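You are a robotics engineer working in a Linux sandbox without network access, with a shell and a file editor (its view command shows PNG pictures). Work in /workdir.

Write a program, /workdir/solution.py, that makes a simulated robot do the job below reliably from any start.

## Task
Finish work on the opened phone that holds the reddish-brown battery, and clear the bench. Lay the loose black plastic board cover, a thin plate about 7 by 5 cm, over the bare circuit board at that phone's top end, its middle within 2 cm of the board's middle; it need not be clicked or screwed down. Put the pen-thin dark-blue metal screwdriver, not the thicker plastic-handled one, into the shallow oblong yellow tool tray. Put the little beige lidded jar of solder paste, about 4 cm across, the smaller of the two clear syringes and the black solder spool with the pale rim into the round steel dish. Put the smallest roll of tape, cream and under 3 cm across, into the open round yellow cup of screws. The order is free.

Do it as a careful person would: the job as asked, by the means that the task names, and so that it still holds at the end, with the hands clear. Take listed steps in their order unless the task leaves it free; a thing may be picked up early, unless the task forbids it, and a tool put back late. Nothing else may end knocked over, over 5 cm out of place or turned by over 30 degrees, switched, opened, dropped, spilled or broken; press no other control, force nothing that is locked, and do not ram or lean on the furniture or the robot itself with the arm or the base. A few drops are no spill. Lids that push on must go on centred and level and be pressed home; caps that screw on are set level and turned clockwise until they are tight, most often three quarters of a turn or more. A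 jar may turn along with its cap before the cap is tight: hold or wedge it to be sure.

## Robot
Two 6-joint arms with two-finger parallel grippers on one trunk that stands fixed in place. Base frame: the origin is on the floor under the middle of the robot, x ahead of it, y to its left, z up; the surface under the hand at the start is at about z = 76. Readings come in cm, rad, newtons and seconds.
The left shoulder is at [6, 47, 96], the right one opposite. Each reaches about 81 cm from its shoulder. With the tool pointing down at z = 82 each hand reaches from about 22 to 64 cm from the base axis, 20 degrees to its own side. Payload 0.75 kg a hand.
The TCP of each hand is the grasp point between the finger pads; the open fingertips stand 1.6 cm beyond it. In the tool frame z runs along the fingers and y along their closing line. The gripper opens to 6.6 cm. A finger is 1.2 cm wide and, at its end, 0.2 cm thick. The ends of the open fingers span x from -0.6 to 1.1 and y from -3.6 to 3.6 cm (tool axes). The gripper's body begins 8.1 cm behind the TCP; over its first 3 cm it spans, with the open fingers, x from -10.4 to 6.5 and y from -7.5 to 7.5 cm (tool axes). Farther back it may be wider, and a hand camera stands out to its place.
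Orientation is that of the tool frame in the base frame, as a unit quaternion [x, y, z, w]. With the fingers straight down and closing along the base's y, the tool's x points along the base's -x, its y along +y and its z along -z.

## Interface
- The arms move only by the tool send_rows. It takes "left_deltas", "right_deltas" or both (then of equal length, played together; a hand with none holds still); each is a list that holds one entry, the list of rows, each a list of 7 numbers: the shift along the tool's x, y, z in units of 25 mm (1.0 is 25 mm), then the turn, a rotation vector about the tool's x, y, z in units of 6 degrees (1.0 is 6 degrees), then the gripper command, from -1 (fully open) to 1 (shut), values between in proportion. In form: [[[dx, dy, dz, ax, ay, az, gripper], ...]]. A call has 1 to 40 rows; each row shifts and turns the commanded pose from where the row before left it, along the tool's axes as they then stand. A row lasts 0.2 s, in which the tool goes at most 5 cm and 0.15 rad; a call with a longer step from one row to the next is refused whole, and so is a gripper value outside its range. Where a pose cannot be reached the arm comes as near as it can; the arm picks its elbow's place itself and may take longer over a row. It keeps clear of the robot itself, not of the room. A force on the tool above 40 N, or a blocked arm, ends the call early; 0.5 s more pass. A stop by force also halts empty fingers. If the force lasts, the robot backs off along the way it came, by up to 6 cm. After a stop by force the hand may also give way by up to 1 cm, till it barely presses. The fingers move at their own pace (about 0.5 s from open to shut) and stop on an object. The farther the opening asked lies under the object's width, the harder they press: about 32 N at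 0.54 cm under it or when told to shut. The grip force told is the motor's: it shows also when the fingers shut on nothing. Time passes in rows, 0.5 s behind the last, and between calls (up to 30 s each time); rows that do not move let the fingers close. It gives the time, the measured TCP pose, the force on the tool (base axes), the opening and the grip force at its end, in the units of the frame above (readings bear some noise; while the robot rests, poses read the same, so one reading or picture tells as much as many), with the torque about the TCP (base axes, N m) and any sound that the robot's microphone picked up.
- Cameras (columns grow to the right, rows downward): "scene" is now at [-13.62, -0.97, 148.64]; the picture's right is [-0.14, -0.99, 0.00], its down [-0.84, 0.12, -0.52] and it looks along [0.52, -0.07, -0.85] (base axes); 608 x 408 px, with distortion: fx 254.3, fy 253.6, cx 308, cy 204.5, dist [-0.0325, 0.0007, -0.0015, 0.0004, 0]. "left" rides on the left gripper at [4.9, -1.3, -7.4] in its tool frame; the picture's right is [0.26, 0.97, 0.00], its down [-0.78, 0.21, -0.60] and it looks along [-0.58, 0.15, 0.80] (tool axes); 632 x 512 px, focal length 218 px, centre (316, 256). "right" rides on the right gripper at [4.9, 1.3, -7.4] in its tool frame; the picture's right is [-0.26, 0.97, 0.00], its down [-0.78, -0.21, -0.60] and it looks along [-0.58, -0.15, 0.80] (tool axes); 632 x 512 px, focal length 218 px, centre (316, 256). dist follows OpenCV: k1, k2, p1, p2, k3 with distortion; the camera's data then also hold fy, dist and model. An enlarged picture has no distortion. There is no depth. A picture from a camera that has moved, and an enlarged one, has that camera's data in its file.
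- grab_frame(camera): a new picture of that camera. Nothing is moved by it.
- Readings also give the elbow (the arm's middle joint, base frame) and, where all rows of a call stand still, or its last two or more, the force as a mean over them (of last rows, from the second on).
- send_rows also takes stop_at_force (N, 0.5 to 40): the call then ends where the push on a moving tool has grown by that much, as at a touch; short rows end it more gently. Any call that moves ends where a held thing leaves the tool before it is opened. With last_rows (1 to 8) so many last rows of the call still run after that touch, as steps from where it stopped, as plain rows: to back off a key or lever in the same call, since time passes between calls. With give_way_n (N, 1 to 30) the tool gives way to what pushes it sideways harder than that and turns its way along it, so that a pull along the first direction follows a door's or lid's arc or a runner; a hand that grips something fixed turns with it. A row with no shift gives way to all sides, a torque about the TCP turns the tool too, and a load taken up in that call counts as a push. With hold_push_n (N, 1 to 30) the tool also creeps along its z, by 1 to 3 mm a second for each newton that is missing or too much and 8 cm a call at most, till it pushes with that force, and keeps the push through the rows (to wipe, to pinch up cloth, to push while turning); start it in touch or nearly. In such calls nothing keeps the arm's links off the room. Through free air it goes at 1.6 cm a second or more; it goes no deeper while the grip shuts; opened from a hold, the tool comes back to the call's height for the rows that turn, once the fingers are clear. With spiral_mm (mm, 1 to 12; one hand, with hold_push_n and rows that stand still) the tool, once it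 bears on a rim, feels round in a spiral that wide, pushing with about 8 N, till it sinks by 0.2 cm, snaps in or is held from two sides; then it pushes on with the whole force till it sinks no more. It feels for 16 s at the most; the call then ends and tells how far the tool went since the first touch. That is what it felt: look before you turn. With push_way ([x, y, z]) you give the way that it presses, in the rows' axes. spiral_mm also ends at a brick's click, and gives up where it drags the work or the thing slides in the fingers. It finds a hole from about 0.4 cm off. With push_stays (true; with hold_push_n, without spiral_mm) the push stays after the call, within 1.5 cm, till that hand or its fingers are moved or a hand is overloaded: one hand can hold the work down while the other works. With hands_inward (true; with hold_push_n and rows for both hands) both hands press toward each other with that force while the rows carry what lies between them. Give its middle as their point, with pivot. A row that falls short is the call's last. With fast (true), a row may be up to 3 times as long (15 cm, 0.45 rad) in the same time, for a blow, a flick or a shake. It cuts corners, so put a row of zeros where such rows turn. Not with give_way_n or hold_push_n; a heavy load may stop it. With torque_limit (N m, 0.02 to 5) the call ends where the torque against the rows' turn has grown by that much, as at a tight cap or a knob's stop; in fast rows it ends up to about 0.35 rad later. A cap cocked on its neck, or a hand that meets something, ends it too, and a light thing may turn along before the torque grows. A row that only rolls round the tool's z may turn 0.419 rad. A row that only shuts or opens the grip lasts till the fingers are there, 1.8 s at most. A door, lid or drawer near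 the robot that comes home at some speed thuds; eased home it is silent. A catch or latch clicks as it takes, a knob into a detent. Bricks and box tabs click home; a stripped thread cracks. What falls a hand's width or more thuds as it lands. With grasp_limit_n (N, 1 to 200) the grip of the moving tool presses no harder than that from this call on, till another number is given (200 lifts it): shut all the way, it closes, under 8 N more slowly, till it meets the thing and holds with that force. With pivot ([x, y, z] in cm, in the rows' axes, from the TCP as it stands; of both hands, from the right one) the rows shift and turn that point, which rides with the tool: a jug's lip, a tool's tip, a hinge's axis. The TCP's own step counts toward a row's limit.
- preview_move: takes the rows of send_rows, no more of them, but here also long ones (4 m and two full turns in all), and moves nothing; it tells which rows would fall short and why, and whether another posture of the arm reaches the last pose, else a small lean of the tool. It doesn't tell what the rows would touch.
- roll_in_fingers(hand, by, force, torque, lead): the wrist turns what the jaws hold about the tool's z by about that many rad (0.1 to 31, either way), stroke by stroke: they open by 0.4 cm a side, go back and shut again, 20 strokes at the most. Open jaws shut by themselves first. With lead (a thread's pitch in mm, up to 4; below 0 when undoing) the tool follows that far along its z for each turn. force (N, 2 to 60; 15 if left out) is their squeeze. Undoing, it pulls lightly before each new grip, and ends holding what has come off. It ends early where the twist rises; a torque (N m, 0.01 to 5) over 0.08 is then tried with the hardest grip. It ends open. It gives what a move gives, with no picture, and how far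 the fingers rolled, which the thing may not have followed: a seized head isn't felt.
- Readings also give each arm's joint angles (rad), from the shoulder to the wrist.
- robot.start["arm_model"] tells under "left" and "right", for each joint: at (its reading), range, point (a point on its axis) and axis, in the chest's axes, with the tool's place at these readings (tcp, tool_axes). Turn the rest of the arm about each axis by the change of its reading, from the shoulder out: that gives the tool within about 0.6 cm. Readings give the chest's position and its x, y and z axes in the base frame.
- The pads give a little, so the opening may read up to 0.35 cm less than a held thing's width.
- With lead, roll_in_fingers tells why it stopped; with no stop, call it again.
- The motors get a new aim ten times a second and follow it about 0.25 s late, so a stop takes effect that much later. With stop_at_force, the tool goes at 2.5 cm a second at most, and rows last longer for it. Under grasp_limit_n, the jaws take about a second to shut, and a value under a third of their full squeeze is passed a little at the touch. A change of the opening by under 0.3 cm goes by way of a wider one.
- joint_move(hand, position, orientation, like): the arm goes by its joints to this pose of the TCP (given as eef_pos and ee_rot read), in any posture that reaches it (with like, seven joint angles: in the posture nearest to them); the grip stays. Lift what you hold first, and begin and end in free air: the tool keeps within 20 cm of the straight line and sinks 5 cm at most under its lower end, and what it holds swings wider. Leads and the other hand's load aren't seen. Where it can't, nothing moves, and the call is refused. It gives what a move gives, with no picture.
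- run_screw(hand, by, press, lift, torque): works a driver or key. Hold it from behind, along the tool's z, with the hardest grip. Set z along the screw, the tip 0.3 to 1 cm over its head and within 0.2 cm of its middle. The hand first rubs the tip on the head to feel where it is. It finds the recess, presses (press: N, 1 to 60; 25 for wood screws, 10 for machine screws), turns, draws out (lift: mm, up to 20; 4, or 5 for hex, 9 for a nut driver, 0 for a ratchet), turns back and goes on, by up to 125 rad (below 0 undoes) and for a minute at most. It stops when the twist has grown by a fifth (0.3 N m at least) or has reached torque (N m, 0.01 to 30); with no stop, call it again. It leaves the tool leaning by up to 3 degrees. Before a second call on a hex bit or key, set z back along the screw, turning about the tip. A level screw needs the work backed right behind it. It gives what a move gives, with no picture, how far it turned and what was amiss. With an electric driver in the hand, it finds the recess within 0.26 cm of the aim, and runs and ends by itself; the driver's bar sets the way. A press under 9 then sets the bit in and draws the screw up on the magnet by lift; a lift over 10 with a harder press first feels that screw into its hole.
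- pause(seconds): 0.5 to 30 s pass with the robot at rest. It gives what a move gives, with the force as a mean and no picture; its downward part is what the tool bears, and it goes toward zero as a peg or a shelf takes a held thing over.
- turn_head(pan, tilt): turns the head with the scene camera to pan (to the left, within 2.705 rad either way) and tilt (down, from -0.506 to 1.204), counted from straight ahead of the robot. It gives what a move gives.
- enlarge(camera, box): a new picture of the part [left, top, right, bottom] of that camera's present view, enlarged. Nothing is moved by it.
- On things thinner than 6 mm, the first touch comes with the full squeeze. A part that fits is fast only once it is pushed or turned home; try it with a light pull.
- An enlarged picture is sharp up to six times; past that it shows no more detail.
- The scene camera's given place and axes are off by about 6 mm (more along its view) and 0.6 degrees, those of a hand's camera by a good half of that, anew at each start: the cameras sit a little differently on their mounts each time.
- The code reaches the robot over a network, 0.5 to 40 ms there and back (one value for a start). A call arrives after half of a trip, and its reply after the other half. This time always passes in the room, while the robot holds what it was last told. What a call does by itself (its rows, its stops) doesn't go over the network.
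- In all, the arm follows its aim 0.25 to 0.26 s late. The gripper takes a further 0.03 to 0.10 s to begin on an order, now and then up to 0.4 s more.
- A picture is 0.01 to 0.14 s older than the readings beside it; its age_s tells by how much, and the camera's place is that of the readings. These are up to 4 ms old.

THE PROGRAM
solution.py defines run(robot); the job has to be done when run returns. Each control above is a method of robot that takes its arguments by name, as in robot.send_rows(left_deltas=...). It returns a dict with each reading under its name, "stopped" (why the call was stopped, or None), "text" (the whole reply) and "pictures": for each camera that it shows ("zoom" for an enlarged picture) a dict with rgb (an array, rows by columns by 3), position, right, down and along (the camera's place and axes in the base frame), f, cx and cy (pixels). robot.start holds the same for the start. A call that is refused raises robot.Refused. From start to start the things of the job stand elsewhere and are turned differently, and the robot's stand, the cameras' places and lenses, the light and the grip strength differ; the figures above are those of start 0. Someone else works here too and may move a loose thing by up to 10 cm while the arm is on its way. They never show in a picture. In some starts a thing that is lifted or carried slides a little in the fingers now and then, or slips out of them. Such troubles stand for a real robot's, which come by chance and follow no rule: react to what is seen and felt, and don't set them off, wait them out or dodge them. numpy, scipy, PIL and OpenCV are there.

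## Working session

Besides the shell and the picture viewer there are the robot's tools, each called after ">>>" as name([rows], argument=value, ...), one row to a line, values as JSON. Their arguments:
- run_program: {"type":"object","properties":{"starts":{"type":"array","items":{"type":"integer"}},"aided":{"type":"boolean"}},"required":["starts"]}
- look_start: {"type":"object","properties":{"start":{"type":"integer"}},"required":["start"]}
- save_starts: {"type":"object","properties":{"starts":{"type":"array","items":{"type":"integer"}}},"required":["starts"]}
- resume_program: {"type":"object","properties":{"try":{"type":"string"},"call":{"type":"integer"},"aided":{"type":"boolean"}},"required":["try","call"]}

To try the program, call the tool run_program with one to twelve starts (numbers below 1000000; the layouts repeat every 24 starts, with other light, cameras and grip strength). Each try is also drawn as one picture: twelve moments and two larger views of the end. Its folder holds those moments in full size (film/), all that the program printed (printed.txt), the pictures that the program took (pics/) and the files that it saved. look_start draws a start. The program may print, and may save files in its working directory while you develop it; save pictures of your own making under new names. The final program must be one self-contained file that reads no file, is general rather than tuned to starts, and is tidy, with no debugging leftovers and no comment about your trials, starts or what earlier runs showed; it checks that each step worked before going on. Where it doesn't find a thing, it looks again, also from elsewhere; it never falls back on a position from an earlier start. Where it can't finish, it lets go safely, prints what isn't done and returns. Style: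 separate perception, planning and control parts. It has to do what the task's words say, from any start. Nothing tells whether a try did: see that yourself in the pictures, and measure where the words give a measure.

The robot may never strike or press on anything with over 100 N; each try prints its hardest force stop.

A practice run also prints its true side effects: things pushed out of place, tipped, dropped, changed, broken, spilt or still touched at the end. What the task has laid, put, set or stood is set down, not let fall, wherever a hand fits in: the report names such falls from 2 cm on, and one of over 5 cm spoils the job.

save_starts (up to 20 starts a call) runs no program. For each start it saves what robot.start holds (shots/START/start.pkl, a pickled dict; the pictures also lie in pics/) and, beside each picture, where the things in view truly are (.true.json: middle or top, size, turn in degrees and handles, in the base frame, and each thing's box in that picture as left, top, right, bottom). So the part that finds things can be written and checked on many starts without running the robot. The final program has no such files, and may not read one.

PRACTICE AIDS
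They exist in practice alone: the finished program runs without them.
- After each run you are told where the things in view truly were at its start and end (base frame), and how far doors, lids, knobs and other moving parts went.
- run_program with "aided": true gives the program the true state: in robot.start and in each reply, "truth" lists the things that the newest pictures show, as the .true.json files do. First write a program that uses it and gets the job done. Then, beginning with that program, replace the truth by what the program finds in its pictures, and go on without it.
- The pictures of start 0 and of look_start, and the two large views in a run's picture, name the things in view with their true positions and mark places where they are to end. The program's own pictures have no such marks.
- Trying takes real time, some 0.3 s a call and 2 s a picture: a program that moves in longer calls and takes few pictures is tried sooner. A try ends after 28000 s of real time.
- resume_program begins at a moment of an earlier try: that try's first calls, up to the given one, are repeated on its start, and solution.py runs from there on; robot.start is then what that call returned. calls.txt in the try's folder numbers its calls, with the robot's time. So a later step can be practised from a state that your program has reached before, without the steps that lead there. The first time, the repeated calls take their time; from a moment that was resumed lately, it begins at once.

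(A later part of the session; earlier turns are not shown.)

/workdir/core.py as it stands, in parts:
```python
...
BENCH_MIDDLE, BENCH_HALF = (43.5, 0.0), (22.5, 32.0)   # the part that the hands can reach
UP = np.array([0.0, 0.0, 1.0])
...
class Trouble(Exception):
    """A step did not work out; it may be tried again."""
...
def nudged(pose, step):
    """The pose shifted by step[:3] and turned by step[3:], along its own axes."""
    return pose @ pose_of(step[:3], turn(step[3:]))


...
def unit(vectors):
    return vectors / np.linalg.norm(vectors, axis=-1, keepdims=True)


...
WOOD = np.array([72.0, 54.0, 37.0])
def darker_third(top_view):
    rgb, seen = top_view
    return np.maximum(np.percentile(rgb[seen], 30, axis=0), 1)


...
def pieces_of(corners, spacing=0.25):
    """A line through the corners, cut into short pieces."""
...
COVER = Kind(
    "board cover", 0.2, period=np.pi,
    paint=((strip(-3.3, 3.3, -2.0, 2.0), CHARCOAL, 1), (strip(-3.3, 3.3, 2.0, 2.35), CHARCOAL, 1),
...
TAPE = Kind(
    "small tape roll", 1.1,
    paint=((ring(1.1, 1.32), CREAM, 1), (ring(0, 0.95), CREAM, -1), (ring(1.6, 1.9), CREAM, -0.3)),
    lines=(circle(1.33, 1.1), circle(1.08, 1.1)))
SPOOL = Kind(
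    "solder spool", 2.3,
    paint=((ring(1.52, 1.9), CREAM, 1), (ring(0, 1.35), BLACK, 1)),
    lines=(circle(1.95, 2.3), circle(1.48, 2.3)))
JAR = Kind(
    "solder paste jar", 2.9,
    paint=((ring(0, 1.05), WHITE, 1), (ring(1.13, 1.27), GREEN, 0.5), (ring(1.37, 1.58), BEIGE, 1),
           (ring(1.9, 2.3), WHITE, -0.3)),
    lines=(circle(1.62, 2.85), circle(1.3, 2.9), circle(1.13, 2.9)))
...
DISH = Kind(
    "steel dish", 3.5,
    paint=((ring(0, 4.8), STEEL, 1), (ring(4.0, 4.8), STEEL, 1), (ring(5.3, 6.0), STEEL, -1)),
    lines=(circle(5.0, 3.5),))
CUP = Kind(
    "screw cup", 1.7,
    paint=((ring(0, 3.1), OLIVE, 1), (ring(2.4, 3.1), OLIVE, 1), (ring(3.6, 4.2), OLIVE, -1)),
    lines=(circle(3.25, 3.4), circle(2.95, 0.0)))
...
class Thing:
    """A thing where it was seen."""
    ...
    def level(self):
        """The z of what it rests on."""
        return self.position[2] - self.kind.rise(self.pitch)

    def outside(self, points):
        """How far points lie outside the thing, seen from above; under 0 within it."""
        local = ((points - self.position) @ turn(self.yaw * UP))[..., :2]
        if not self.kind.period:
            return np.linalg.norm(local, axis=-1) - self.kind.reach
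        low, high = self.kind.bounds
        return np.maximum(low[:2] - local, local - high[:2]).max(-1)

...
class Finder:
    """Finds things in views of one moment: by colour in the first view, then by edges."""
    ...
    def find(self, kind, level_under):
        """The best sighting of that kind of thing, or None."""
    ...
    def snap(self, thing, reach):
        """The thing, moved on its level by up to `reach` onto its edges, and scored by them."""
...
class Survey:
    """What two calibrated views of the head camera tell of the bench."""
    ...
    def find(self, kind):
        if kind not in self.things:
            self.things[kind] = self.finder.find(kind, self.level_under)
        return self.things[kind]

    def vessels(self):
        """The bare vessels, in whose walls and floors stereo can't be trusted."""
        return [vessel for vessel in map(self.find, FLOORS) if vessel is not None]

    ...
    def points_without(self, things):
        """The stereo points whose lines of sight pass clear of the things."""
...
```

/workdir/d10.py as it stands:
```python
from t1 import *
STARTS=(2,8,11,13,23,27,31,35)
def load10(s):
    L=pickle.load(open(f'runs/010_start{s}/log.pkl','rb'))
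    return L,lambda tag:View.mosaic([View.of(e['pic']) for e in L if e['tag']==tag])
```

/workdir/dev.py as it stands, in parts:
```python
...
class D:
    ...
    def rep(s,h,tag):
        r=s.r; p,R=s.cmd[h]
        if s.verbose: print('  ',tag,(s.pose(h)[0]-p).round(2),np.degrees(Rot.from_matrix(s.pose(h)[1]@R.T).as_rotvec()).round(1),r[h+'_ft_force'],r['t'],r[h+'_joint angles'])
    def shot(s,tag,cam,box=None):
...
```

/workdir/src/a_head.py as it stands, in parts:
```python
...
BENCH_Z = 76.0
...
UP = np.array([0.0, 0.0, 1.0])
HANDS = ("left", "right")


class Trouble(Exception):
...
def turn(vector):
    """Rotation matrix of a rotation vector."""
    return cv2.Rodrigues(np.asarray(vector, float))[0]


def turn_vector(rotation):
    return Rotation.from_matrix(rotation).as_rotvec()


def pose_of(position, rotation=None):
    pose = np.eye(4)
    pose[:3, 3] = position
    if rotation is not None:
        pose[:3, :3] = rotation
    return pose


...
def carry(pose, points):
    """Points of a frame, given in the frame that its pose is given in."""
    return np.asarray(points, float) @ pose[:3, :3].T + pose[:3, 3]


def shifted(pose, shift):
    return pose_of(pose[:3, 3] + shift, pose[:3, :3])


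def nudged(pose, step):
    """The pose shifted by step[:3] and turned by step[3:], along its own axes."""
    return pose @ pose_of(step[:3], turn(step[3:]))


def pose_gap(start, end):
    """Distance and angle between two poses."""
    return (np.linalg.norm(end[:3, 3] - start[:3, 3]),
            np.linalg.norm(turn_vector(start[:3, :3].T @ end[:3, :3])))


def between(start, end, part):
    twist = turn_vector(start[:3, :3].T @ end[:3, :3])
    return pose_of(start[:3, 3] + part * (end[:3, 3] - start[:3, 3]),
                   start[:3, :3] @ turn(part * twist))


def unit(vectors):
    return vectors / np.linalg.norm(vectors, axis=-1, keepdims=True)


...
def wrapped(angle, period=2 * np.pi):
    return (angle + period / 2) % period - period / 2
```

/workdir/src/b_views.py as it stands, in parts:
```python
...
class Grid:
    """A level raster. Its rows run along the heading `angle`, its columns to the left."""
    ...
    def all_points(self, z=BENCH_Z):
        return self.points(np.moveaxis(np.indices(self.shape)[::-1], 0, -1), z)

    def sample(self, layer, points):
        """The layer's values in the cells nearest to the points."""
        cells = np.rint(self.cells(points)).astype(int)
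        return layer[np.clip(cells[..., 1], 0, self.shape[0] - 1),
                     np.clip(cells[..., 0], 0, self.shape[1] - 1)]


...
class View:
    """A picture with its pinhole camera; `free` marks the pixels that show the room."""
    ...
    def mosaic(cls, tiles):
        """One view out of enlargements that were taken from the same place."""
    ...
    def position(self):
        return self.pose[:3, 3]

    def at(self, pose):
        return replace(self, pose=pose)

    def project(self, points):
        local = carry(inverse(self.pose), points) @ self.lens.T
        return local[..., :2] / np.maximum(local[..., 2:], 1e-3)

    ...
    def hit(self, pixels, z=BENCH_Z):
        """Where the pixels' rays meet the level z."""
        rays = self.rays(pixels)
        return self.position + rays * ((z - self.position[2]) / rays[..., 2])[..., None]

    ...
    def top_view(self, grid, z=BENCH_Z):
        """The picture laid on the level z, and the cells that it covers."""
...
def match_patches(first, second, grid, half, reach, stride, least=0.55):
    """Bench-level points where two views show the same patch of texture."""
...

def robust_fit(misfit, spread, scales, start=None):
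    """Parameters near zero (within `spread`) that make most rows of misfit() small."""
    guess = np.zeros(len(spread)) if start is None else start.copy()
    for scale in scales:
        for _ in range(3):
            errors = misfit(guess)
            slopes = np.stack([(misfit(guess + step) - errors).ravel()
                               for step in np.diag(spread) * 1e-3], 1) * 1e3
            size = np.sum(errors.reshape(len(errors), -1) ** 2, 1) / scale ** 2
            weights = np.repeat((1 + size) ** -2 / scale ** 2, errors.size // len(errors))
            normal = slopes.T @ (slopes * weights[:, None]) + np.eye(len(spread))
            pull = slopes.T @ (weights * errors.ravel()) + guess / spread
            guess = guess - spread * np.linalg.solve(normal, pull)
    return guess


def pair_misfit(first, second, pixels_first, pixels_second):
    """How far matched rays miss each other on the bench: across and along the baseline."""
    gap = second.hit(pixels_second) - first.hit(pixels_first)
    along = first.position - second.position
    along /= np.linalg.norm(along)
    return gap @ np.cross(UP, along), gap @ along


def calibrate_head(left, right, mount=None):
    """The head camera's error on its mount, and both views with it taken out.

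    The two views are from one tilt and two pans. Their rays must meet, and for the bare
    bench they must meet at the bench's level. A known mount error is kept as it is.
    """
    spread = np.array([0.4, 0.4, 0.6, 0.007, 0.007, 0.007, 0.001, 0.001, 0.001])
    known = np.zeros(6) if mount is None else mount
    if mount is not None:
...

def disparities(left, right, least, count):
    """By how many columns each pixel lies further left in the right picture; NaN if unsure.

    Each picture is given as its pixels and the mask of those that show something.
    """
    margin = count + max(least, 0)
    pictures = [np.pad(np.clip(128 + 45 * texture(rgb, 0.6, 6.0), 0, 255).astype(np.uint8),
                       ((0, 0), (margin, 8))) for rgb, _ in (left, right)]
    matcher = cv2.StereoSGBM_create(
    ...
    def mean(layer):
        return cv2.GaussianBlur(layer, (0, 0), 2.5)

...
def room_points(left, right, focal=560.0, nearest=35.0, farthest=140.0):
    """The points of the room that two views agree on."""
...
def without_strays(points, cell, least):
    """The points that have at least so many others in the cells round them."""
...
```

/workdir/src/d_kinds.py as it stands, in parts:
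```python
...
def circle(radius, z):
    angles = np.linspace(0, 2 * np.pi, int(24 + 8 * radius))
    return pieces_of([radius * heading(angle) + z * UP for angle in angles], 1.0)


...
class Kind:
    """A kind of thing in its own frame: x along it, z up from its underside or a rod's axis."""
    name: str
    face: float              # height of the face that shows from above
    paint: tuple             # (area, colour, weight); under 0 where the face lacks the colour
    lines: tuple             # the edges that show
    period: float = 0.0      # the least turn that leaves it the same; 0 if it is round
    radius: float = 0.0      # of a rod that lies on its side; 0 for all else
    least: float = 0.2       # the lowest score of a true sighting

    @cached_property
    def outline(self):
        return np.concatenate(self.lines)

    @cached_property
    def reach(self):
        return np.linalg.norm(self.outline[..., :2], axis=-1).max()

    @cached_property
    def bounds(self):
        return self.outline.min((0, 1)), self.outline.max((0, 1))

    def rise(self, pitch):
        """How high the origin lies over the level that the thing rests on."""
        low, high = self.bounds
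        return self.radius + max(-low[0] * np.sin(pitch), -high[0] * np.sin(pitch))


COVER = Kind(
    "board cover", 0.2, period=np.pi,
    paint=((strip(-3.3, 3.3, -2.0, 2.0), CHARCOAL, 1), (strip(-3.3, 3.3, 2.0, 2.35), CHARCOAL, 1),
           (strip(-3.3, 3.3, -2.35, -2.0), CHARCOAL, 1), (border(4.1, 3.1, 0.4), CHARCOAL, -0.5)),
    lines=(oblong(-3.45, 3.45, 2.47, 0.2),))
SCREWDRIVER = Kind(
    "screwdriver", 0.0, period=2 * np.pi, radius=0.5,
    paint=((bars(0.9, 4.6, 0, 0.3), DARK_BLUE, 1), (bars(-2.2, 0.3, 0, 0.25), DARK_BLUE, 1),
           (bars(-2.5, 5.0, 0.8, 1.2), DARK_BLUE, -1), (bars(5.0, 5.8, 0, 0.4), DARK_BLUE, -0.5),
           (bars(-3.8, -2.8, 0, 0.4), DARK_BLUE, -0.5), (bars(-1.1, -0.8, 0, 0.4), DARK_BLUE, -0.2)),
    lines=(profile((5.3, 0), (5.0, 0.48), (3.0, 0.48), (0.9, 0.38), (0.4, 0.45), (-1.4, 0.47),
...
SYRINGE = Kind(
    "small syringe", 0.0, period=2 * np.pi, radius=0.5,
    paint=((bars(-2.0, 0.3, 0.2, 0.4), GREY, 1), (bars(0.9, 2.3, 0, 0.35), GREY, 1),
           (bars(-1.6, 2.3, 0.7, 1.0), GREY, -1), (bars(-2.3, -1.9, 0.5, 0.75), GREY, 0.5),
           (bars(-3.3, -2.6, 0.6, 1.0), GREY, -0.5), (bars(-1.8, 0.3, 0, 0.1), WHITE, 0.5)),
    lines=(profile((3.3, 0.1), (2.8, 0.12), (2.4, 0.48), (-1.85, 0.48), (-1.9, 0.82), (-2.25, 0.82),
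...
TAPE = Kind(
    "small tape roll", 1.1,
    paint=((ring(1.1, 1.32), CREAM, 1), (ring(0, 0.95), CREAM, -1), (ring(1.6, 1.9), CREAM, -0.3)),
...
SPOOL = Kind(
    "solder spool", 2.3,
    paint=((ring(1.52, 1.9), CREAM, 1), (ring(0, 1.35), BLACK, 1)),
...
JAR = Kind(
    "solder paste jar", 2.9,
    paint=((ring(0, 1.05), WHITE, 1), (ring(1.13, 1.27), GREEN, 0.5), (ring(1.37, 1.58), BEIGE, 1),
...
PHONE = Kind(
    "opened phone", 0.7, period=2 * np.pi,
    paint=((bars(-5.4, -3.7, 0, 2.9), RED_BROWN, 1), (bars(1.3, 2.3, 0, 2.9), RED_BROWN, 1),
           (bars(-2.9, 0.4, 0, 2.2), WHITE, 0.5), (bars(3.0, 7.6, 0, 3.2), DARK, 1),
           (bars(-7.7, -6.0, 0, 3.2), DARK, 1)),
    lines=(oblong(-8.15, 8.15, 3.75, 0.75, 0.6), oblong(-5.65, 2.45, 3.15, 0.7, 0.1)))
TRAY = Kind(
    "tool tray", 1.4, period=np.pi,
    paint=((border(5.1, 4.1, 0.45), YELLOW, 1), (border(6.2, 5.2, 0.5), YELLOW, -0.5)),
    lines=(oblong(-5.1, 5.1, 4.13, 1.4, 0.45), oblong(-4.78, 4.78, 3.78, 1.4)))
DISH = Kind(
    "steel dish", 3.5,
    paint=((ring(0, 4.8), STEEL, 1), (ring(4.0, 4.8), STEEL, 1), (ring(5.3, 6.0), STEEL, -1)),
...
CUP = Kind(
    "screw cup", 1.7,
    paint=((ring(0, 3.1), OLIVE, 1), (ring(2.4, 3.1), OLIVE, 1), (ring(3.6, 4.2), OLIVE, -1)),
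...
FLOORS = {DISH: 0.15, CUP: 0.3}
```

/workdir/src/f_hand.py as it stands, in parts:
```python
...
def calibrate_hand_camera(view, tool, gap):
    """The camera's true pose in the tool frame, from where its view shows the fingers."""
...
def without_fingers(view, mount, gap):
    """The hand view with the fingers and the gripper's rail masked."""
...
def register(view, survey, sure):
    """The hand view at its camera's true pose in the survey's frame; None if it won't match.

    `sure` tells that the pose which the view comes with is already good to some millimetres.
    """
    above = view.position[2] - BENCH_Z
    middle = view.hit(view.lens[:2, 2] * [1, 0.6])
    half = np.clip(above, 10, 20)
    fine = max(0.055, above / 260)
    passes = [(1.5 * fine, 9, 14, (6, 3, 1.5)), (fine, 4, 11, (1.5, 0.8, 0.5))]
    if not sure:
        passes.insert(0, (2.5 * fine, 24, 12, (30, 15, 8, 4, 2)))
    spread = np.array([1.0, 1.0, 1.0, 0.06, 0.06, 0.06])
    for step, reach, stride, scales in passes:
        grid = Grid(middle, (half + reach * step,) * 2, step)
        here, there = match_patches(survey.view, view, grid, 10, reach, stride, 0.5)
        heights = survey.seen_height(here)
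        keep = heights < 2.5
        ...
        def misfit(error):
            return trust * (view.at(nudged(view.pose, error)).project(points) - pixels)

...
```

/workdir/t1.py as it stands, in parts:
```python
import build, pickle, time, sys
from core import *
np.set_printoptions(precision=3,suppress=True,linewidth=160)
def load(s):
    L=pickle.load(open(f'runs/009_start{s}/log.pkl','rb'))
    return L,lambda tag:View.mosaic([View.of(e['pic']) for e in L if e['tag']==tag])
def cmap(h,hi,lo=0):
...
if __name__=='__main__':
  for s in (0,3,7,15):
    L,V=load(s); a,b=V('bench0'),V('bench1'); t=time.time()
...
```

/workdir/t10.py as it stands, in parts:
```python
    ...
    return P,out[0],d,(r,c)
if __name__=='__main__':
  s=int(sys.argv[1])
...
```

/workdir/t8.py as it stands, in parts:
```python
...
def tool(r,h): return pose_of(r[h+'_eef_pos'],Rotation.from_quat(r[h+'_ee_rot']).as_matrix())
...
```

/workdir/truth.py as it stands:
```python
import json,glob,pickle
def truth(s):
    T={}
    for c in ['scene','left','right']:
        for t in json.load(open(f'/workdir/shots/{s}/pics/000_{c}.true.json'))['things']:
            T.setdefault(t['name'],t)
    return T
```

```bash
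cd /workdir && python3 - <<'E'
s=open('src/b_views.py').read()
i=s.index('def calibrate_head'); j=s.index('def disparities')
s=s[:i]+'''def calibrate_head(pairs, mount=None):
    """The head camera's error on its mount, and the pairs of views with it taken out.

    A pair is from one tilt and two pans. Its rays must meet, and for the bare bench they must
    meet at the bench's level. It takes pairs from two tilts to tell the whole error; a known
    one is kept as it is.
    """
    spread = np.r_[0.5, 0.5, 0.9, 0.007, 0.007, 0.007, np.full(3 * len(pairs), SLACK)]
    passes = [(0.16, 14, 12, (0.5, 0.2, 0.1, 0.05)), (0.07, 5, 16, (0.05, 0.02, 0.012, 0.008))]
    if mount is None:
        mount = np.zeros(6)
    else:
        spread[:6] *= 1e-3
        passes = passes[1:]

    def corrected(error):
        known = mount + error[:6]
        return [(left.at(nudged(left.pose, known)),
                 right.at(nudged(right.pose, known + np.r_[0, 0, 0, slack])))
                for (left, right), slack in zip(pairs, error[6:].reshape(-1, 3))]

    error = np.zeros(len(spread))
    for step, reach, stride, scales in passes:
        pixels = []
        for left, right in corrected(error):
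            here, there = match_patches(left, right, Grid(BENCH_MIDDLE, BENCH_HALF, step), 9, reach, stride)
            pixels.append((left.project(here), right.project(there)))
        if len(pixels[0][0]) < 60:
            raise Trouble("the head camera's views of the bench do not match")

        def misfit(trial):
            return np.concatenate([pair_misfit(*views, *matches)
                                   for views, matches in zip(corrected(trial), pixels)])

        error = robust_fit(misfit, spread, scales, error)
    calibrate_head.info = error
    return mount + error[:6], corrected(error)


SLACK = 0.001


'''+s[j:]
s=s.replace('''    along = first.position - second.position
    along /= np.linalg.norm(along)
    return gap @ np.cross(UP, along), gap @ along
''','''    along = unit(first.position - second.position)
    raised = gap @ along
    return np.r_[gap @ np.cross(UP, along), np.where(raised < 0, 1.0, 1.5) * raised]
''')
open('src/b_views.py','w').write(s)
E
cat > t15.py <<'E'
from d10 import *
import core
from truth import truth
for s in STARTS:
  L,V=load10(s); pairs=[(V(a+'0'),V(a+'1')) for a in ('bench','room1','room0','room2')]; T=truth(s)
  for sl,n in ((0.001,1),(0.001,4),(0.0003,4)):
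    core.SLACK=sl; t=time.time()
    m,c=calibrate_head(pairs[:n]); t=time.time()-t
    f=Finder(c[0],darker_third(c[0][0].top_view(Grid((44,0),(20,28),0.2)))/WOOD,(43,0),(21,30))
    K=(TAPE,JAR,SPOOL,CUP,DISH); X=np.array([f.find(k,lambda t:76.).position[:2] if k is not CUP else (f.find(k,lambda t:76.),max(f.info,key=lambda t:t.score))[1].position[:2] for k in K])
    off=T['board cover']['centre'][1]-4
    Y=np.array([[36.4,.3+off],[26.5,12+off],[54.7,.3+off],[41.2,23.7+off],T['steel dish']['centre'][:2]])
    x=(X-X.mean(0))@[1,1j]; y=(Y-Y.mean(0))@[1,1j]; k=(x@y.conj())/(y@y.conj())
    print(s,sl,n,m[:3].round(2),'slack',(calibrate_head.info[6:12]*1e3).round(2),'scale %.4f rot %.2f'%(abs(k),np.degrees(np.angle(k))),'off',(X-Y).mean(0).round(2),'res %.2f'%np.abs(x-k*y).max(),'%.1fs'%t)
E
python3 t15.py
```

```text
2 0.001 1 [0.35 0.36 0.97] slack [ 0.82  3.84 -3.26] scale 0.9841 rot 0.28 off [-1.18 -0.08] res 0.10 1.3s
2 0.001 4 [ 0.34 -0.03  0.36] slack [-0.03  2.85 -1.39  0.86  1.9  -0.88] scale 0.9977 rot 0.45 off [-0.4   0.23] res 0.13 4.4s
2 0.0003 4 [ 0.36 -0.17  0.42] slack [ 0.34  0.18 -0.42  0.28  0.53 -0.06] scale 0.9997 rot 0.21 off [-0.05 -0.01] res 0.15 3.8s
8 0.001 1 [-0.41  0.57  0.49] slack [ 0.03  3.61 -1.62] scale 0.9862 rot -0.01 off [-1.07 -0.28] res 0.10 1.1s
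8 0.001 4 [-0.41  0.17 -0.15] slack [ 0.11  2.97  0.12 -0.73  2.21 -0.57] scale 0.9998 rot 0.06 off [-0.29 -0.22] res 0.12 3.8s
8 0.0003 4 [-0.44 -0.07 -0.09] slack [ 0.02  0.52  0.11  0.07  0.63 -0.02] scale 1.0017 rot 0.19 off [-0.02 -0.05] res 0.13 4.5s
11 0.001 1 [0.3  0.31 1.3 ] slack [ 0.43  3.52 -2.85] scale 0.9811 rot -0.79 off [-1.3 -1. ] res 0.12 1.4s
11 0.001 4 [ 0.17 -0.35  0.32] slack [ 0.11  2.27 -0.14 -0.74  2.49 -0.34] scale 1.0022 rot 0.01 off [-0.14 -0.1 ] res 0.16 3.9s
11 0.0003 4 [ 0.14 -0.42  0.57] slack [ 0.2   0.18 -0.31  0.01  0.55  0.19] scale 0.9998 rot 0.16 off [-0.12  0.04] res 0.16 4.5s
13 0.001 1 [-0.22  0.52  0.35] slack [ 0.85  3.32 -2.76] scale 0.9823 rot 0.36 off [-1.4  -0.01] res 0.10 1.3s
13 0.001 4 [-0.22  0.01 -0.42] slack [ 0.27  2.67 -0.99  0.45  1.5  -0.74] scale 0.9967 rot 0.25 off [-0.47  0.04] res 0.16 4.4s
13 0.0003 4 [-0.21 -0.15 -0.38] slack [ 0.14  0.22 -0.29  0.11  0.29  0.01] scale 0.9991 rot 0.14 off [-0.17 -0.04] res 0.17 3.3s
23 0.001 1 [ 0.5   0.75 -0.69] slack [ 0.43  3.11 -0.91] scale 1.0072 rot -0.52 off [ 0.01 -0.69] res 0.13 1.4s
23 0.001 4 [ 0.43  1.06 -0.35] slack [ 0.92  2.12 -0.07 -0.87  2.54 -0.41] scale 1.0020 rot -0.09 off [-0.23 -0.29] res 0.14 4.1s
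23 0.0003 4 [ 0.4   0.92 -0.25] slack [ 0.08  0.48 -0.13 -0.1   1.04  0.34] scale 1.0020 rot 0.18 off [-0.09  0.07] res 0.15 3.1s
27 0.001 1 [ 0.1   0.81 -0.17] slack [-0.41  3.21 -0.52] scale 0.9883 rot 0.31 off [-1.02  0.23] res 0.14 1.2s
27 0.001 4 [ 0.11  0.39 -0.67] slack [-0.61  2.86 -0.03 -1.12  1.84 -0.03] scale 0.9996 rot 0.17 off [-0.44  0.05] res 0.11 3.8s
27 0.0003 4 [ 0.1   0.15 -0.7 ] slack [-0.25  0.7   0.22 -0.2   0.85  0.54] scale 1.0034 rot 0.24 off [-0.11  0.09] res 0.12 3.7s
31 0.001 1 [-0.21  0.42  1.08] slack [ 0.41  3.93 -1.8 ] scale 0.9855 rot 0.09 off [-1.13 -0.05] res 0.11 1.2s
31 0.001 4 [-0.28  0.03  0.58] slack [-1.2   3.39 -0.83  0.26  1.77 -0.24] scale 0.9963 rot 0.50 off [-0.51  0.51] res 0.12 3.5s
31 0.0003 4 [-0.24 -0.35  0.62] slack [ 0.06 -0.07 -0.45  0.12  0.24 -0.08] scale 0.9998 rot 0.21 off [-0.01  0.15] res 0.13 3.8s
35 0.001 1 [0.52 0.58 0.2 ] slack [ 0.95  4.42 -2.95] scale 0.9890 rot -0.53 off [-0.83 -0.67] res 0.14 1.4s
35 0.001 4 [ 0.43  0.3  -0.22] slack [-0.34  2.52 -0.64 -0.68  2.37 -0.54] scale 1.0004 rot 0.01 off [-0.14  0.02] res 0.17 4.0s
35 0.0003 4 [0.43 0.26 0.01] slack [ 0.22  0.23 -0.34 -0.    0.38  0.28] scale 0.9986 rot 0.08 off [-0.06  0.05] res 0.17 3.9s
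```

```bash
cd /workdir && cat > t15.py <<'E'
from d10 import *
import core
from truth import truth
for s in STARTS:
  L,V=load10(s); pairs=[(V(a+'0'),V(a+'1')) for a in ('bench','room1','room0','room2')]; T=truth(s)
  for sl,n in ((0.00015,4),(0.000001,4),(0.000001,2)):
    core.SLACK=sl; t=time.time()
    m,c=calibrate_head(pairs[:n]); t=time.time()-t
    f=Finder(c[0],darker_third(c[0][0].top_view(Grid((44,0),(20,28),0.2)))/WOOD,(43,0),(21,30))
    K=(TAPE,JAR,SPOOL,CUP,DISH); X=np.array([f.find(k,lambda t:76.).position[:2] if k is not CUP else (f.find(k,lambda t:76.),max(f.info,key=lambda t:t.score))[1].position[:2] for k in K])
    off=T['board cover']['centre'][1]-4
    Y=np.array([[36.4,.3+off],[26.5,12+off],[54.7,.3+off],[41.2,23.7+off],T['steel dish']['centre'][:2]])
    x=(X-X.mean(0))@[1,1j]; y=(Y-Y.mean(0))@[1,1j]; k=(x@y.conj())/(y@y.conj())
    a,b=c[0]; here,there=match_patches(a,b,Grid(BENCH_MIDDLE,BENCH_HALF,.06),9,5,12); d=there-here; al=unit(a.position-b.position); h=d@al*-73/7; ac=d@np.cross(UP,al)
    reg=lambda x,y:np.median(h[np.hypot(here[:,0]-x,here[:,1]-y-off)<2.5])
    print(s,sl,n,m[:3].round(2),'scale %.4f'%abs(k),'off',(X-Y).mean(0).round(2),'across %.3f %.3f'%(np.median(ac),np.median(np.abs(ac))),'h',np.round([reg(27,22),reg(35,-3),reg(34,-12),reg(49,-7.5),reg(47,5)],2),'%.1fs'%t)
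E
python3 t15.py 2>&1 | grep -v -i warn
```

```text
2 0.00015 4 [ 0.36 -0.17  0.47] scale 0.9989 off [-0.05  0.01] across 0.001 0.013 h [ 0.22  0.12  0.22  0.13 -0.02] 3.2s
2 1e-06 4 [ 0.37 -0.1   0.54] scale 0.9976 off [-0.15 -0.01] across 0.001 0.016 h [ 0.09  0.05  0.16  0.15 -0.  ] 4.6s
2 1e-06 2 [ 0.36 -0.09  0.52] scale 0.9981 off [-0.13 -0.01] across 0.001 0.015 h [ 0.11  0.03  0.14  0.12 -0.03] 2.8s
8 0.00015 4 [-0.45 -0.13 -0.01] scale 1.0007 off [ 0.01 -0.04] across 0.000 0.012 h [0.2  0.07 0.2  0.1  0.07] 4.3s
8 1e-06 4 [-0.44 -0.07  0.04] scale 0.9996 off [-0.06 -0.04] across 0.001 0.012 h [0.14 0.06 0.16 0.09 0.07] 4.2s
8 1e-06 2 [-0.45 -0.05  0.04] scale 0.9996 off [-0.06 -0.04] across 0.001 0.012 h [0.19 0.08 0.2  0.12 0.09] 2.7s
11 0.00015 4 [ 0.15 -0.43  0.63] scale 0.9989 off [-0.13  0.05] across -0.001 0.013 h [0.13 0.09 0.1  0.06 0.03] 3.5s
11 1e-06 4 [ 0.14 -0.36  0.68] scale 0.9977 off [-0.22  0.05] across -0.001 0.016 h [0.04 0.02 0.05 0.06 0.03] 4.4s
11 1e-06 2 [ 0.13 -0.36  0.66] scale 0.9983 off [-0.2   0.05] across -0.002 0.015 h [0.05 0.01 0.04 0.05 0.01] 2.1s
13 0.00015 4 [-0.21 -0.17 -0.37] scale 0.9987 off [-0.14 -0.03] across 0.001 0.010 h [0.1  0.05 0.05 0.06 0.03] 3.4s
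13 1e-06 4 [-0.2  -0.14 -0.32] scale 0.9980 off [-0.18 -0.05] across 0.001 0.012 h [0.06 0.07 0.05 0.1  0.06] 4.4s
13 1e-06 2 [-0.2  -0.14 -0.35] scale 0.9985 off [-0.16 -0.05] across 0.001 0.011 h [0.08 0.06 0.06 0.09 0.04] 2.9s
23 0.00015 4 [ 0.39  0.85 -0.15] scale 1.0008 off [-0.08  0.09] across 0.001 0.012 h [0.26 0.27 0.32 0.18 0.18] 4.3s
23 1e-06 4 [ 0.38  0.93 -0.1 ] scale 0.9999 off [-0.16  0.11] across -0.001 0.016 h [0.19 0.24 0.29 0.22 0.2 ] 4.1s
23 1e-06 2 [ 0.39  0.95 -0.09] scale 0.9996 off [-0.17  0.1 ] across 0.000 0.016 h [0.18 0.24 0.27 0.22 0.18] 2.9s
27 0.00015 4 [ 0.1   0.07 -0.6 ] scale 1.0019 off [-0.08  0.07] across -0.001 0.014 h [0.27 0.28 0.35 0.23 0.13] 4.4s
27 1e-06 4 [ 0.09  0.09 -0.54] scale 1.0007 off [-0.12  0.09] across -0.001 0.016 h [0.33 0.3  0.33 0.26 0.22] 4.4s
27 1e-06 2 [ 0.09  0.07 -0.54] scale 1.0007 off [-0.12  0.09] across -0.000 0.017 h [0.34 0.32 0.34 0.28 0.24] 2.8s
31 0.00015 4 [-0.25 -0.4   0.6 ] scale 1.0004 off [0.04 0.17] across 0.000 0.012 h [0.51 0.45 0.43 0.43 0.4 ] 4.0s
31 1e-06 4 [-0.24 -0.3   0.68] scale 0.9983 off [-0.07  0.13] across 0.000 0.014 h [0.4  0.39 0.36 0.43 0.39] 4.0s
31 1e-06 2 [-0.24 -0.25  0.68] scale 0.9985 off [-0.09  0.12] across 0.000 0.013 h [0.4  0.37 0.35 0.41 0.36] 2.0s
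35 0.00015 4 [ 0.43  0.16 -0.  ] scale 0.9994 off [0.03 0.09] across -0.001 0.013 h [0.28 0.33 0.36 0.12 0.12] 4.1s
35 1e-06 4 [0.42 0.24 0.08] scale 0.9977 off [-0.09  0.06] across -0.001 0.019 h [0.08 0.22 0.21 0.08 0.09] 4.1s
35 1e-06 2 [0.41 0.25 0.07] scale 0.9977 off [-0.09  0.06] across -0.001 0.017 h [0.08 0.19 0.17 0.05 0.05] 2.9s
```

```bash
cd /workdir && python3 - <<'E'
s=open('src/b_views.py').read()
i=s.index('def robust_fit'); j=s.index('def calibrate_head')
s=s[:i]+'''def robust_fit(misfit, spread, scales, start=None, below=1.0):
    """Parameters near zero (within `spread`) that make most rows of misfit() small.

    Rows larger than the scale count ever less; negative entries may be `below` times as large.
    """
    guess = np.zeros(len(spread)) if start is None else start.copy()
    for scale in scales:
        for _ in range(3):
            errors = misfit(guess)
            slopes = np.stack([(misfit(guess + step) - errors).ravel()
                               for step in np.diag(spread) * 1e-3], 1) * 1e3
            size = np.sum(np.where(errors < 0, errors / below, errors) ** 2, 1) / scale ** 2
            weights = np.repeat((1 + size) ** -2 / scale ** 2, errors.shape[1])
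            normal = slopes.T @ (slopes * weights[:, None]) + np.eye(len(spread))
            pull = slopes.T @ (weights * errors.ravel()) + guess / spread
            guess = guess - spread * np.linalg.solve(normal, pull)
    return guess


def pair_misfit(left, right, pixels_left, pixels_right):
    """How far matched rays miss each other on the bench: across and along the baseline."""
    gap = right.hit(pixels_right) - left.hit(pixels_left)
    along = unit(left.position - right.position)
    return gap @ np.column_stack([np.cross(UP, along), along])


'''+s[j:]
s=s.replace("error = robust_fit(misfit, spread, scales, error)","error = robust_fit(misfit, spread, scales, error, below=np.array([1.0, 3.0]))")
s=s.replace("(0.05, 0.02, 0.012, 0.008))]","(0.05, 0.03, 0.02, 0.02))]")
open('src/b_views.py','w').write(s)
s=open('t15.py').read()
s=s.replace("*-73/7","*73/7").replace("((0.00015,4),(0.000001,4),(0.000001,2))","((0.0003,4),(0.000001,4))")
open('t15.py','w').write(s)
E
python3 t15.py 2>&1 | grep -v -i warn
```

```text
2 0.0003 4 [ 0.35 -0.08  0.42] scale 0.9990 off [-0.14  0.09] across 0.001 0.013 h [-0.01  0.09 -0.02  0.01  0.13] 4.5s
2 1e-06 4 [ 0.38 -0.22  0.33] scale 1.0008 off [ 0.06 -0.01] across -0.000 0.014 h [-0.01  0.06 -0.04 -0.01  0.15] 3.4s
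8 0.0003 4 [-0.46  0.09  0.06] scale 0.9983 off [-0.23  0.01] across -0.001 0.012 h [ 0.02  0.11 -0.01  0.03  0.07] 3.6s
8 1e-06 4 [-0.45 -0.1  -0.04] scale 1.0017 off [-0.02 -0.05] across -0.001 0.012 h [ 0.    0.1  -0.02  0.05  0.09] 4.6s
11 0.0003 4 [ 0.13 -0.34  0.6 ] scale 0.9987 off [-0.2  0.1] across 0.001 0.013 h [-0.03  0.05  0.01  0.07  0.09] 3.5s
11 1e-06 4 [ 0.15 -0.44  0.52] scale 1.0005 off [-0.06  0.05] across -0.000 0.014 h [0.01 0.05 0.02 0.02 0.05] 3.5s
13 0.0003 4 [-0.22 -0.13 -0.41] scale 0.9987 off [-0.19  0.06] across -0.000 0.011 h [-0.02  0.03  0.04 -0.    0.02] 4.4s
13 1e-06 4 [-0.21 -0.22 -0.47] scale 1.0006 off [-0.05 -0.04] across -0.000 0.011 h [-0.01  0.02 -0.   -0.02 -0.02] 4.5s
23 0.0003 4 [ 0.38  1.15 -0.01] scale 0.9970 off [-0.41  0.08] across 0.002 0.013 h [ 0.02  0.02 -0.04  0.04  0.05] 4.8s
23 1e-06 4 [ 0.37  0.92 -0.19] scale 1.0016 off [-0.1   0.09] across 0.004 0.014 h [0.03 0.03 0.01 0.04 0.04] 4.3s
27 0.0003 4 [ 0.09  0.34 -0.46] scale 0.9975 off [-0.37  0.08] across 0.004 0.015 h [-0.    0.02 -0.06  0.01  0.11] 4.4s
27 1e-06 4 [ 0.1   0.08 -0.64] scale 1.0022 off [-0.07  0.05] across 0.003 0.015 h [-0.03 -0.02 -0.08 -0.    0.08] 3.5s
31 0.0003 4 [-0.24 -0.18  0.63] scale 0.9987 off [-0.16  0.12] across 0.001 0.012 h [-0.    0.03  0.03 -0.    0.05] 4.1s
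31 1e-06 4 [-0.23 -0.3   0.57] scale 1.0003 off [-0.02  0.11] across 0.001 0.013 h [-0.    0.02  0.04  0.    0.03] 4.1s
35 0.0003 4 [0.41 0.38 0.05] scale 0.9973 off [-0.19  0.05] across 0.001 0.014 h [-0.   -0.   -0.03  0.13  0.11] 4.1s
35 1e-06 4 [ 0.41  0.2  -0.04] scale 1.0001 off [-0.    0.07] across -0.001 0.015 h [ 0.03 -0.03 -0.03  0.1   0.1 ] 4.5s
```

```bash
cd /workdir && python3 - <<'E'
s=open('src/b_views.py').read()
i=s.index('def calibrate_head'); j=s.index('def disparities')
s=s[:i]+'''def calibrate_head(pairs):
    """The head camera's error on its mount, as a step along its own axes.

    Each pair of views is from one tilt and two pans, and there are two tilts. A pair's rays must
    meet, and for the bare bench they must meet at its level; much lies above that, nothing below.
    """
    spread, error = np.array([0.5, 0.5, 0.9, 0.007, 0.007, 0.007]), np.zeros(6)
    for step, reach, stride, scales in ((0.16, 14, 12, (0.5, 0.2, 0.1, 0.05)),
                                        (0.07, 5, 16, (0.05, 0.03, 0.02, 0.02))):
        grid, matches = Grid(BENCH_MIDDLE, BENCH_HALF, step), []
        for pair in pairs:
            left, right = (view.nudged(error) for view in pair)
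            here, there = match_patches(left, right, grid, 9, reach, stride)
            matches.append((left.project(here), right.project(there)))
        if sum(len(pixels) for pixels, _ in matches) < 200:
            raise Trouble("the head camera's views of the bench do not match")

        def misfit(trial):
            return np.concatenate([pair_misfit(left.nudged(trial), right.nudged(trial), *pixels)
                                   for (left, right), pixels in zip(pairs, matches)])

        error = robust_fit(misfit, spread, scales, error, below=np.array([1.0, 3.0]))
    return error


'''+s[j:]
s=s.replace('''    def project(self, points):''','''    def nudged(self, step):
        return self.at(self.pose @ pose_of(step[:3], turn(step[3:])))

    def project(self, points):''')
open('src/b_views.py','w').write(s)
s=open('src/a_head.py').read()
i=s.index('def nudged'); j=s.index('def pose_gap')
s=s[:i]+s[j:]
s=s.replace('''def turn_vector(rotation):''','''def turns(axis, angles):
    return Rotation.from_rotvec(np.multiply.outer(angles, axis)).as_matrix()


def turn_vector(rotation):''')
s=s.replace('''    pose = np.eye(4)
    pose[:3, 3] = position
    if rotation is not None:
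        pose[:3, :3] = rotation
    return pose
''','''    """The pose, or the stack of poses, with that position and rotation."""
    rotation = np.eye(3) if rotation is None else rotation
    pose = np.zeros(np.broadcast_shapes(np.shape(position)[:-1], rotation.shape[:-2]) + (4, 4))
    pose[..., :3, :3], pose[..., :3, 3], pose[..., 3, 3] = rotation, position, 1
    return pose
''')
s=s.replace('''def shifted(pose, shift):
    return pose_of(pose[:3, 3] + shift, pose[:3, :3])
''','''def carry_all(poses, points):
    """The points under each of a stack of poses."""
    return points @ poses[:, :3, :3].transpose(0, 2, 1) + poses[:, None, :3, 3]


def shifted(pose, shift):
    return pose_of(pose[..., :3, 3] + shift, pose[..., :3, :3])
''')
s=s.replace('''def unit(vectors):''','''def line_of(start, end, stride=1.0):
    """Poses on the straight way from start to end; 1 cm counts as much as 0.04 rad."""
    distance, angle = pose_gap(start, end)
    count = int(max(distance, angle / 0.04) / stride) + 1
    return np.array([between(start, end, part) for part in np.linspace(0, 1, count + 1)])


def unit(vectors):''')
s=s.replace('HANDS = ("left", "right")\n','HANDS = ("left", "right")\nDOWN = np.diag([-1.0, 1.0, -1.0])   # the fingers point down and close along y\n')
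open('src/a_head.py','w').write(s)

s=open('src/f_hand.py').read()
s=s.replace("view.at(nudged(view.pose, error))","view.nudged(error)")
s=s.replace('''    middle = view.hit(view.lens[:2, 2] * [1, 0.6])
    half = np.clip(above, 10, 20)
''','''    half = np.clip(above, 10, 20)
    middle = view.position + 0.7 * half * view.pose[:3, 2]
''')
s=s.rstrip()+'''


class Glance:
    """What a hand view at its true pose tells of the bench."""

    def __init__(self, view, survey):
        self.view, self.survey = view, survey
        centre = view.position + 8 * view.pose[:3, 2]
        grid = Grid(centre, (14, 14), 0.2)
        (own, seen), (surveyed, covered) = view.top_view(grid), survey.view.top_view(grid)
        both = seen & covered
        gain = survey.gain * darker_third((own, both)) / darker_third((surveyed, both))
        self.finder = Finder([view], gain, centre, (18, 18))

    def confirm(self, thing, reach=0.45):
        """The thing set on its edges, if it still shows near that place; else None."""
        seen = self.finder.snap(thing, reach)
        return seen if seen.score >= thing.kind.least_edges else None

    def find(self, kind):
        return self.finder.find(kind, self.survey.level_under)


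'''
open('src/f_hand.py','w').write(s)
s=open('src/d_kinds.py').read()
s=s.replace("    least: float = 0.2       # the lowest score of a true sighting\n","    least: float = 0.2       # the lowest score of a true sighting\n    least_edges: float = 0.0\n")
for n,v in (('"board cover", 0.2,',0.36),('"screwdriver", 0.0,',0.42),('"small syringe", 0.0,',0.47),('"small tape roll", 1.1,',0.5),('"solder spool", 2.3,',0.4),('"solder paste jar", 2.9,',0.3),('"opened phone", 0.7,',0.3),('"tool tray", 1.4,',0.3),('"steel dish", 3.5,',0.28),('"screw cup", 1.7,',0.12)):
    assert n in s; s=s.replace(n,n+f' least={v},')
open('src/d_kinds.py','w').write(s)
E
cat > src/g_model.py <<'E'
# ======================================================================================
# Planning: the arms and the space round them
# ======================================================================================

FINGER_TIP = 1.55       # how far the finger tips stand beyond the TCP
PAD_MIDDLE = 0.35       # the tool x of the middle of the pads
WIDEST_GAP = 6.6
# Balls (x, y, z, radius) in the tool frame that cover the hand behind its fingers.
HAND_BALLS = np.array(
    [[0, y, -9.7, 2.0] for y in (-6, -3, 0, 3, 6)] + [[4.9, y, -8.0, 2.0] for y in (-1.3, 1.3)]
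    + [[-4, 0, -11, 3.0], [-8, 1.2, -11, 2.9], [-8, -1.2, -11, 2.9], [3, 0, -11.5, 3.0],
       [0, 0, -15, 3.8], [0, 0, -20, 3.8]])
# The robot's own base plate: its front edge and its top.
PLATE_FRONT, PLATE_TOP = 18.5, 83.5


def finger_points(gap):
    """Points on the skin of both fingers, in the tool frame."""
    back = np.array([0, 0.4, 0.8, 1.3, 1.8, 2.4, 3.0, 3.7, 4.4, 5.2])
    sides, faces = (-0.15 - 0.4 * back, 0.95 + 0.25 * back), (0 * back, 0.2 + 0.33 * back)
    lines = [(x, y) for x in sides for y in faces] + [(np.mean(sides, 0), faces[1])]
    one = np.concatenate([np.column_stack([x, gap / 2 + y, FINGER_TIP - back]) for x, y in lines])
    return np.concatenate([one, one * [1, -1, 1]])


def angle_about(axis, start, end):
    """The turn about the axis that brings `start` over `end`."""
    start, end = (np.cross(axis, vector) for vector in (start, end))
    return np.arctan2(np.cross(start, end) @ axis, np.sum(start * end, -1))


def rotated(rotations, vectors):
    return np.einsum("...ij,...j->...i", rotations, vectors)


class ArmModel:
    """Kinematics of an arm with a shoulder, an elbow and a ball wrist, for stacks of poses."""

    def __init__(self, model, chest):
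        limits = np.array(model["range"])
        self.real = limits[:, 1] > limits[:, 0]
        self.limits, self.at = limits[self.real], np.array(model["at"])[self.real]
        self.axes = unit(np.array(model["axis"])[self.real] @ chest[:3, :3].T)
        _, self.shoulder, elbow, _, wrist, _ = carry(chest, np.array(model["point"])[self.real])
        self.upper, self.fore = elbow - self.shoulder, wrist - elbow
        self.tool = Rotation.from_matrix(chest[:3, :3] @ np.transpose(model["tool_axes"])).as_matrix()
        self.hand = self.tool.T @ (carry(chest, model["tcp"]) - wrist)
        self.lengths = np.linalg.norm([self.upper, self.fore], axis=1)

    def forward(self, joints):
        """Tool poses, elbows and wrists."""
        rotation, places = np.eye(3), [self.shoulder]
        for axis, angles, link in zip(self.axes, (joints - self.at).T,
                                      (None, self.upper, self.fore, None, None, None)):
            rotation = rotation @ turns(axis, angles)
            if link is not None:
                places.append(places[-1] + rotation @ link)
        rotation = rotation @ self.tool
        return pose_of(places[2] + rotation @ self.hand, rotation), places[1], places[2]

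    def inverse(self, poses):
        """Joint angles, with the elbow and the wrist bent as at the start, and the reach to spare."""
        axes, rotations = self.axes, poses[..., :3, :3]
        wrists = poses[..., :3, 3] - rotations @ self.hand - self.shoulder
        spans = np.linalg.norm(wrists, axis=-1)
        cosines = (spans ** 2 - np.sum(self.lengths ** 2)) / (2 * np.prod(self.lengths))
        bent = angle_about(axes[2], self.upper, self.fore)
        swing = angle_about(axes[0], self.upper + self.fore, wrists)
        elbow = np.sign(bent) * np.arccos(np.clip(cosines, -1, 1)) - bent
        lift = angle_about(axes[1], self.upper + turns(axes[2], elbow) @ self.fore,
                           rotated(turns(axes[0], -swing), wrists))
        rest = (turns(axes[2], -elbow) @ turns(axes[1], -lift) @ turns(axes[0], -swing)
                @ rotations @ self.tool.T)
        bent, aims = angle_about(axes[4], axes[3], axes[5]), rest @ axes[5]
        bend = np.sign(bent) * np.arccos(np.clip(aims @ axes[3], -1, 1)) - bent
        twist = angle_about(axes[3], turns(axes[4], bend) @ axes[5], aims)
        roll = angle_about(axes[5], axes[4], turns(axes[4], -bend) @ turns(axes[3], -twist) @ rest @ axes[4])
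        joints = wrapped(self.at + np.stack([swing, lift, elbow, twist, bend, roll], -1))
        return joints, self.lengths.sum() - spans

    def play(self, joints):
        """How far the joints are from their stops and from a straight wrist."""
        stops = np.minimum(joints - self.limits[:, 0], self.limits[:, 1] - joints)
        return np.minimum(np.delete(stops, 2, -1).min(-1), np.abs(joints[..., 4]) - 0.25)

    def balls(self, joints):
        """Centres and radii of balls that cover the arm."""
        _, elbows, wrists = self.forward(joints)
        upper = [self.shoulder + part * (elbows - self.shoulder) for part in np.linspace(0.5, 1, 5)]
        fore = [elbows + part * (wrists - elbows) for part in np.linspace(0.12, 0.88, 7)]
        return np.stack(upper + fore, 1), np.array([3.5, 3.5, 4, 4.5, 4.5, 4, 3.3, 3.3, 3.3, 3.3, 3.3, 3.3])


class Space:
    """Distances to obstacles within a box: to points that hang, and to those that stand on its floor."""

    def __init__(self, low, high, step, standing, hanging=np.zeros((0, 3))):
        self.low, self.step = np.asarray(low, float), step
        shape = np.ceil((high - self.low) / step).astype(int) + 1

        def filled(points):
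            cells = np.rint((points - self.low) / step).astype(int)
            cells[:, 2] = np.minimum(cells[:, 2], shape[2] - 1)
            volume = np.zeros(shape, bool)
            volume[tuple(cells[np.all((cells >= 0) & (cells < shape), 1)].T)] = True
            return volume

        taken = np.logical_or.accumulate(filled(standing)[..., ::-1], 2)[..., ::-1] | filled(hanging)
        self.distances = (ndimage.distance_transform_edt(~taken, step).astype(np.float32)
                          if taken.any() else np.full(shape, 99, np.float32))

    def distance(self, points):
        cells = np.moveaxis((points - self.low) / self.step, -1, 0)
        return ndimage.map_coordinates(self.distances, cells, order=1, mode="nearest")


def room_space(room, clutter):
    """The space of the room's points, the bench with its clutter and the robot's base plate."""
    floor = Grid((38, 0), (38, 62), 0.8).all_points().reshape(-1, 3)
    floor[floor[:, 0] < PLATE_FRONT, 2] = PLATE_TOP
    room = room[(room[:, 0] > PLATE_FRONT + 2) & (room[:, 2] > BENCH_Z + 6)]
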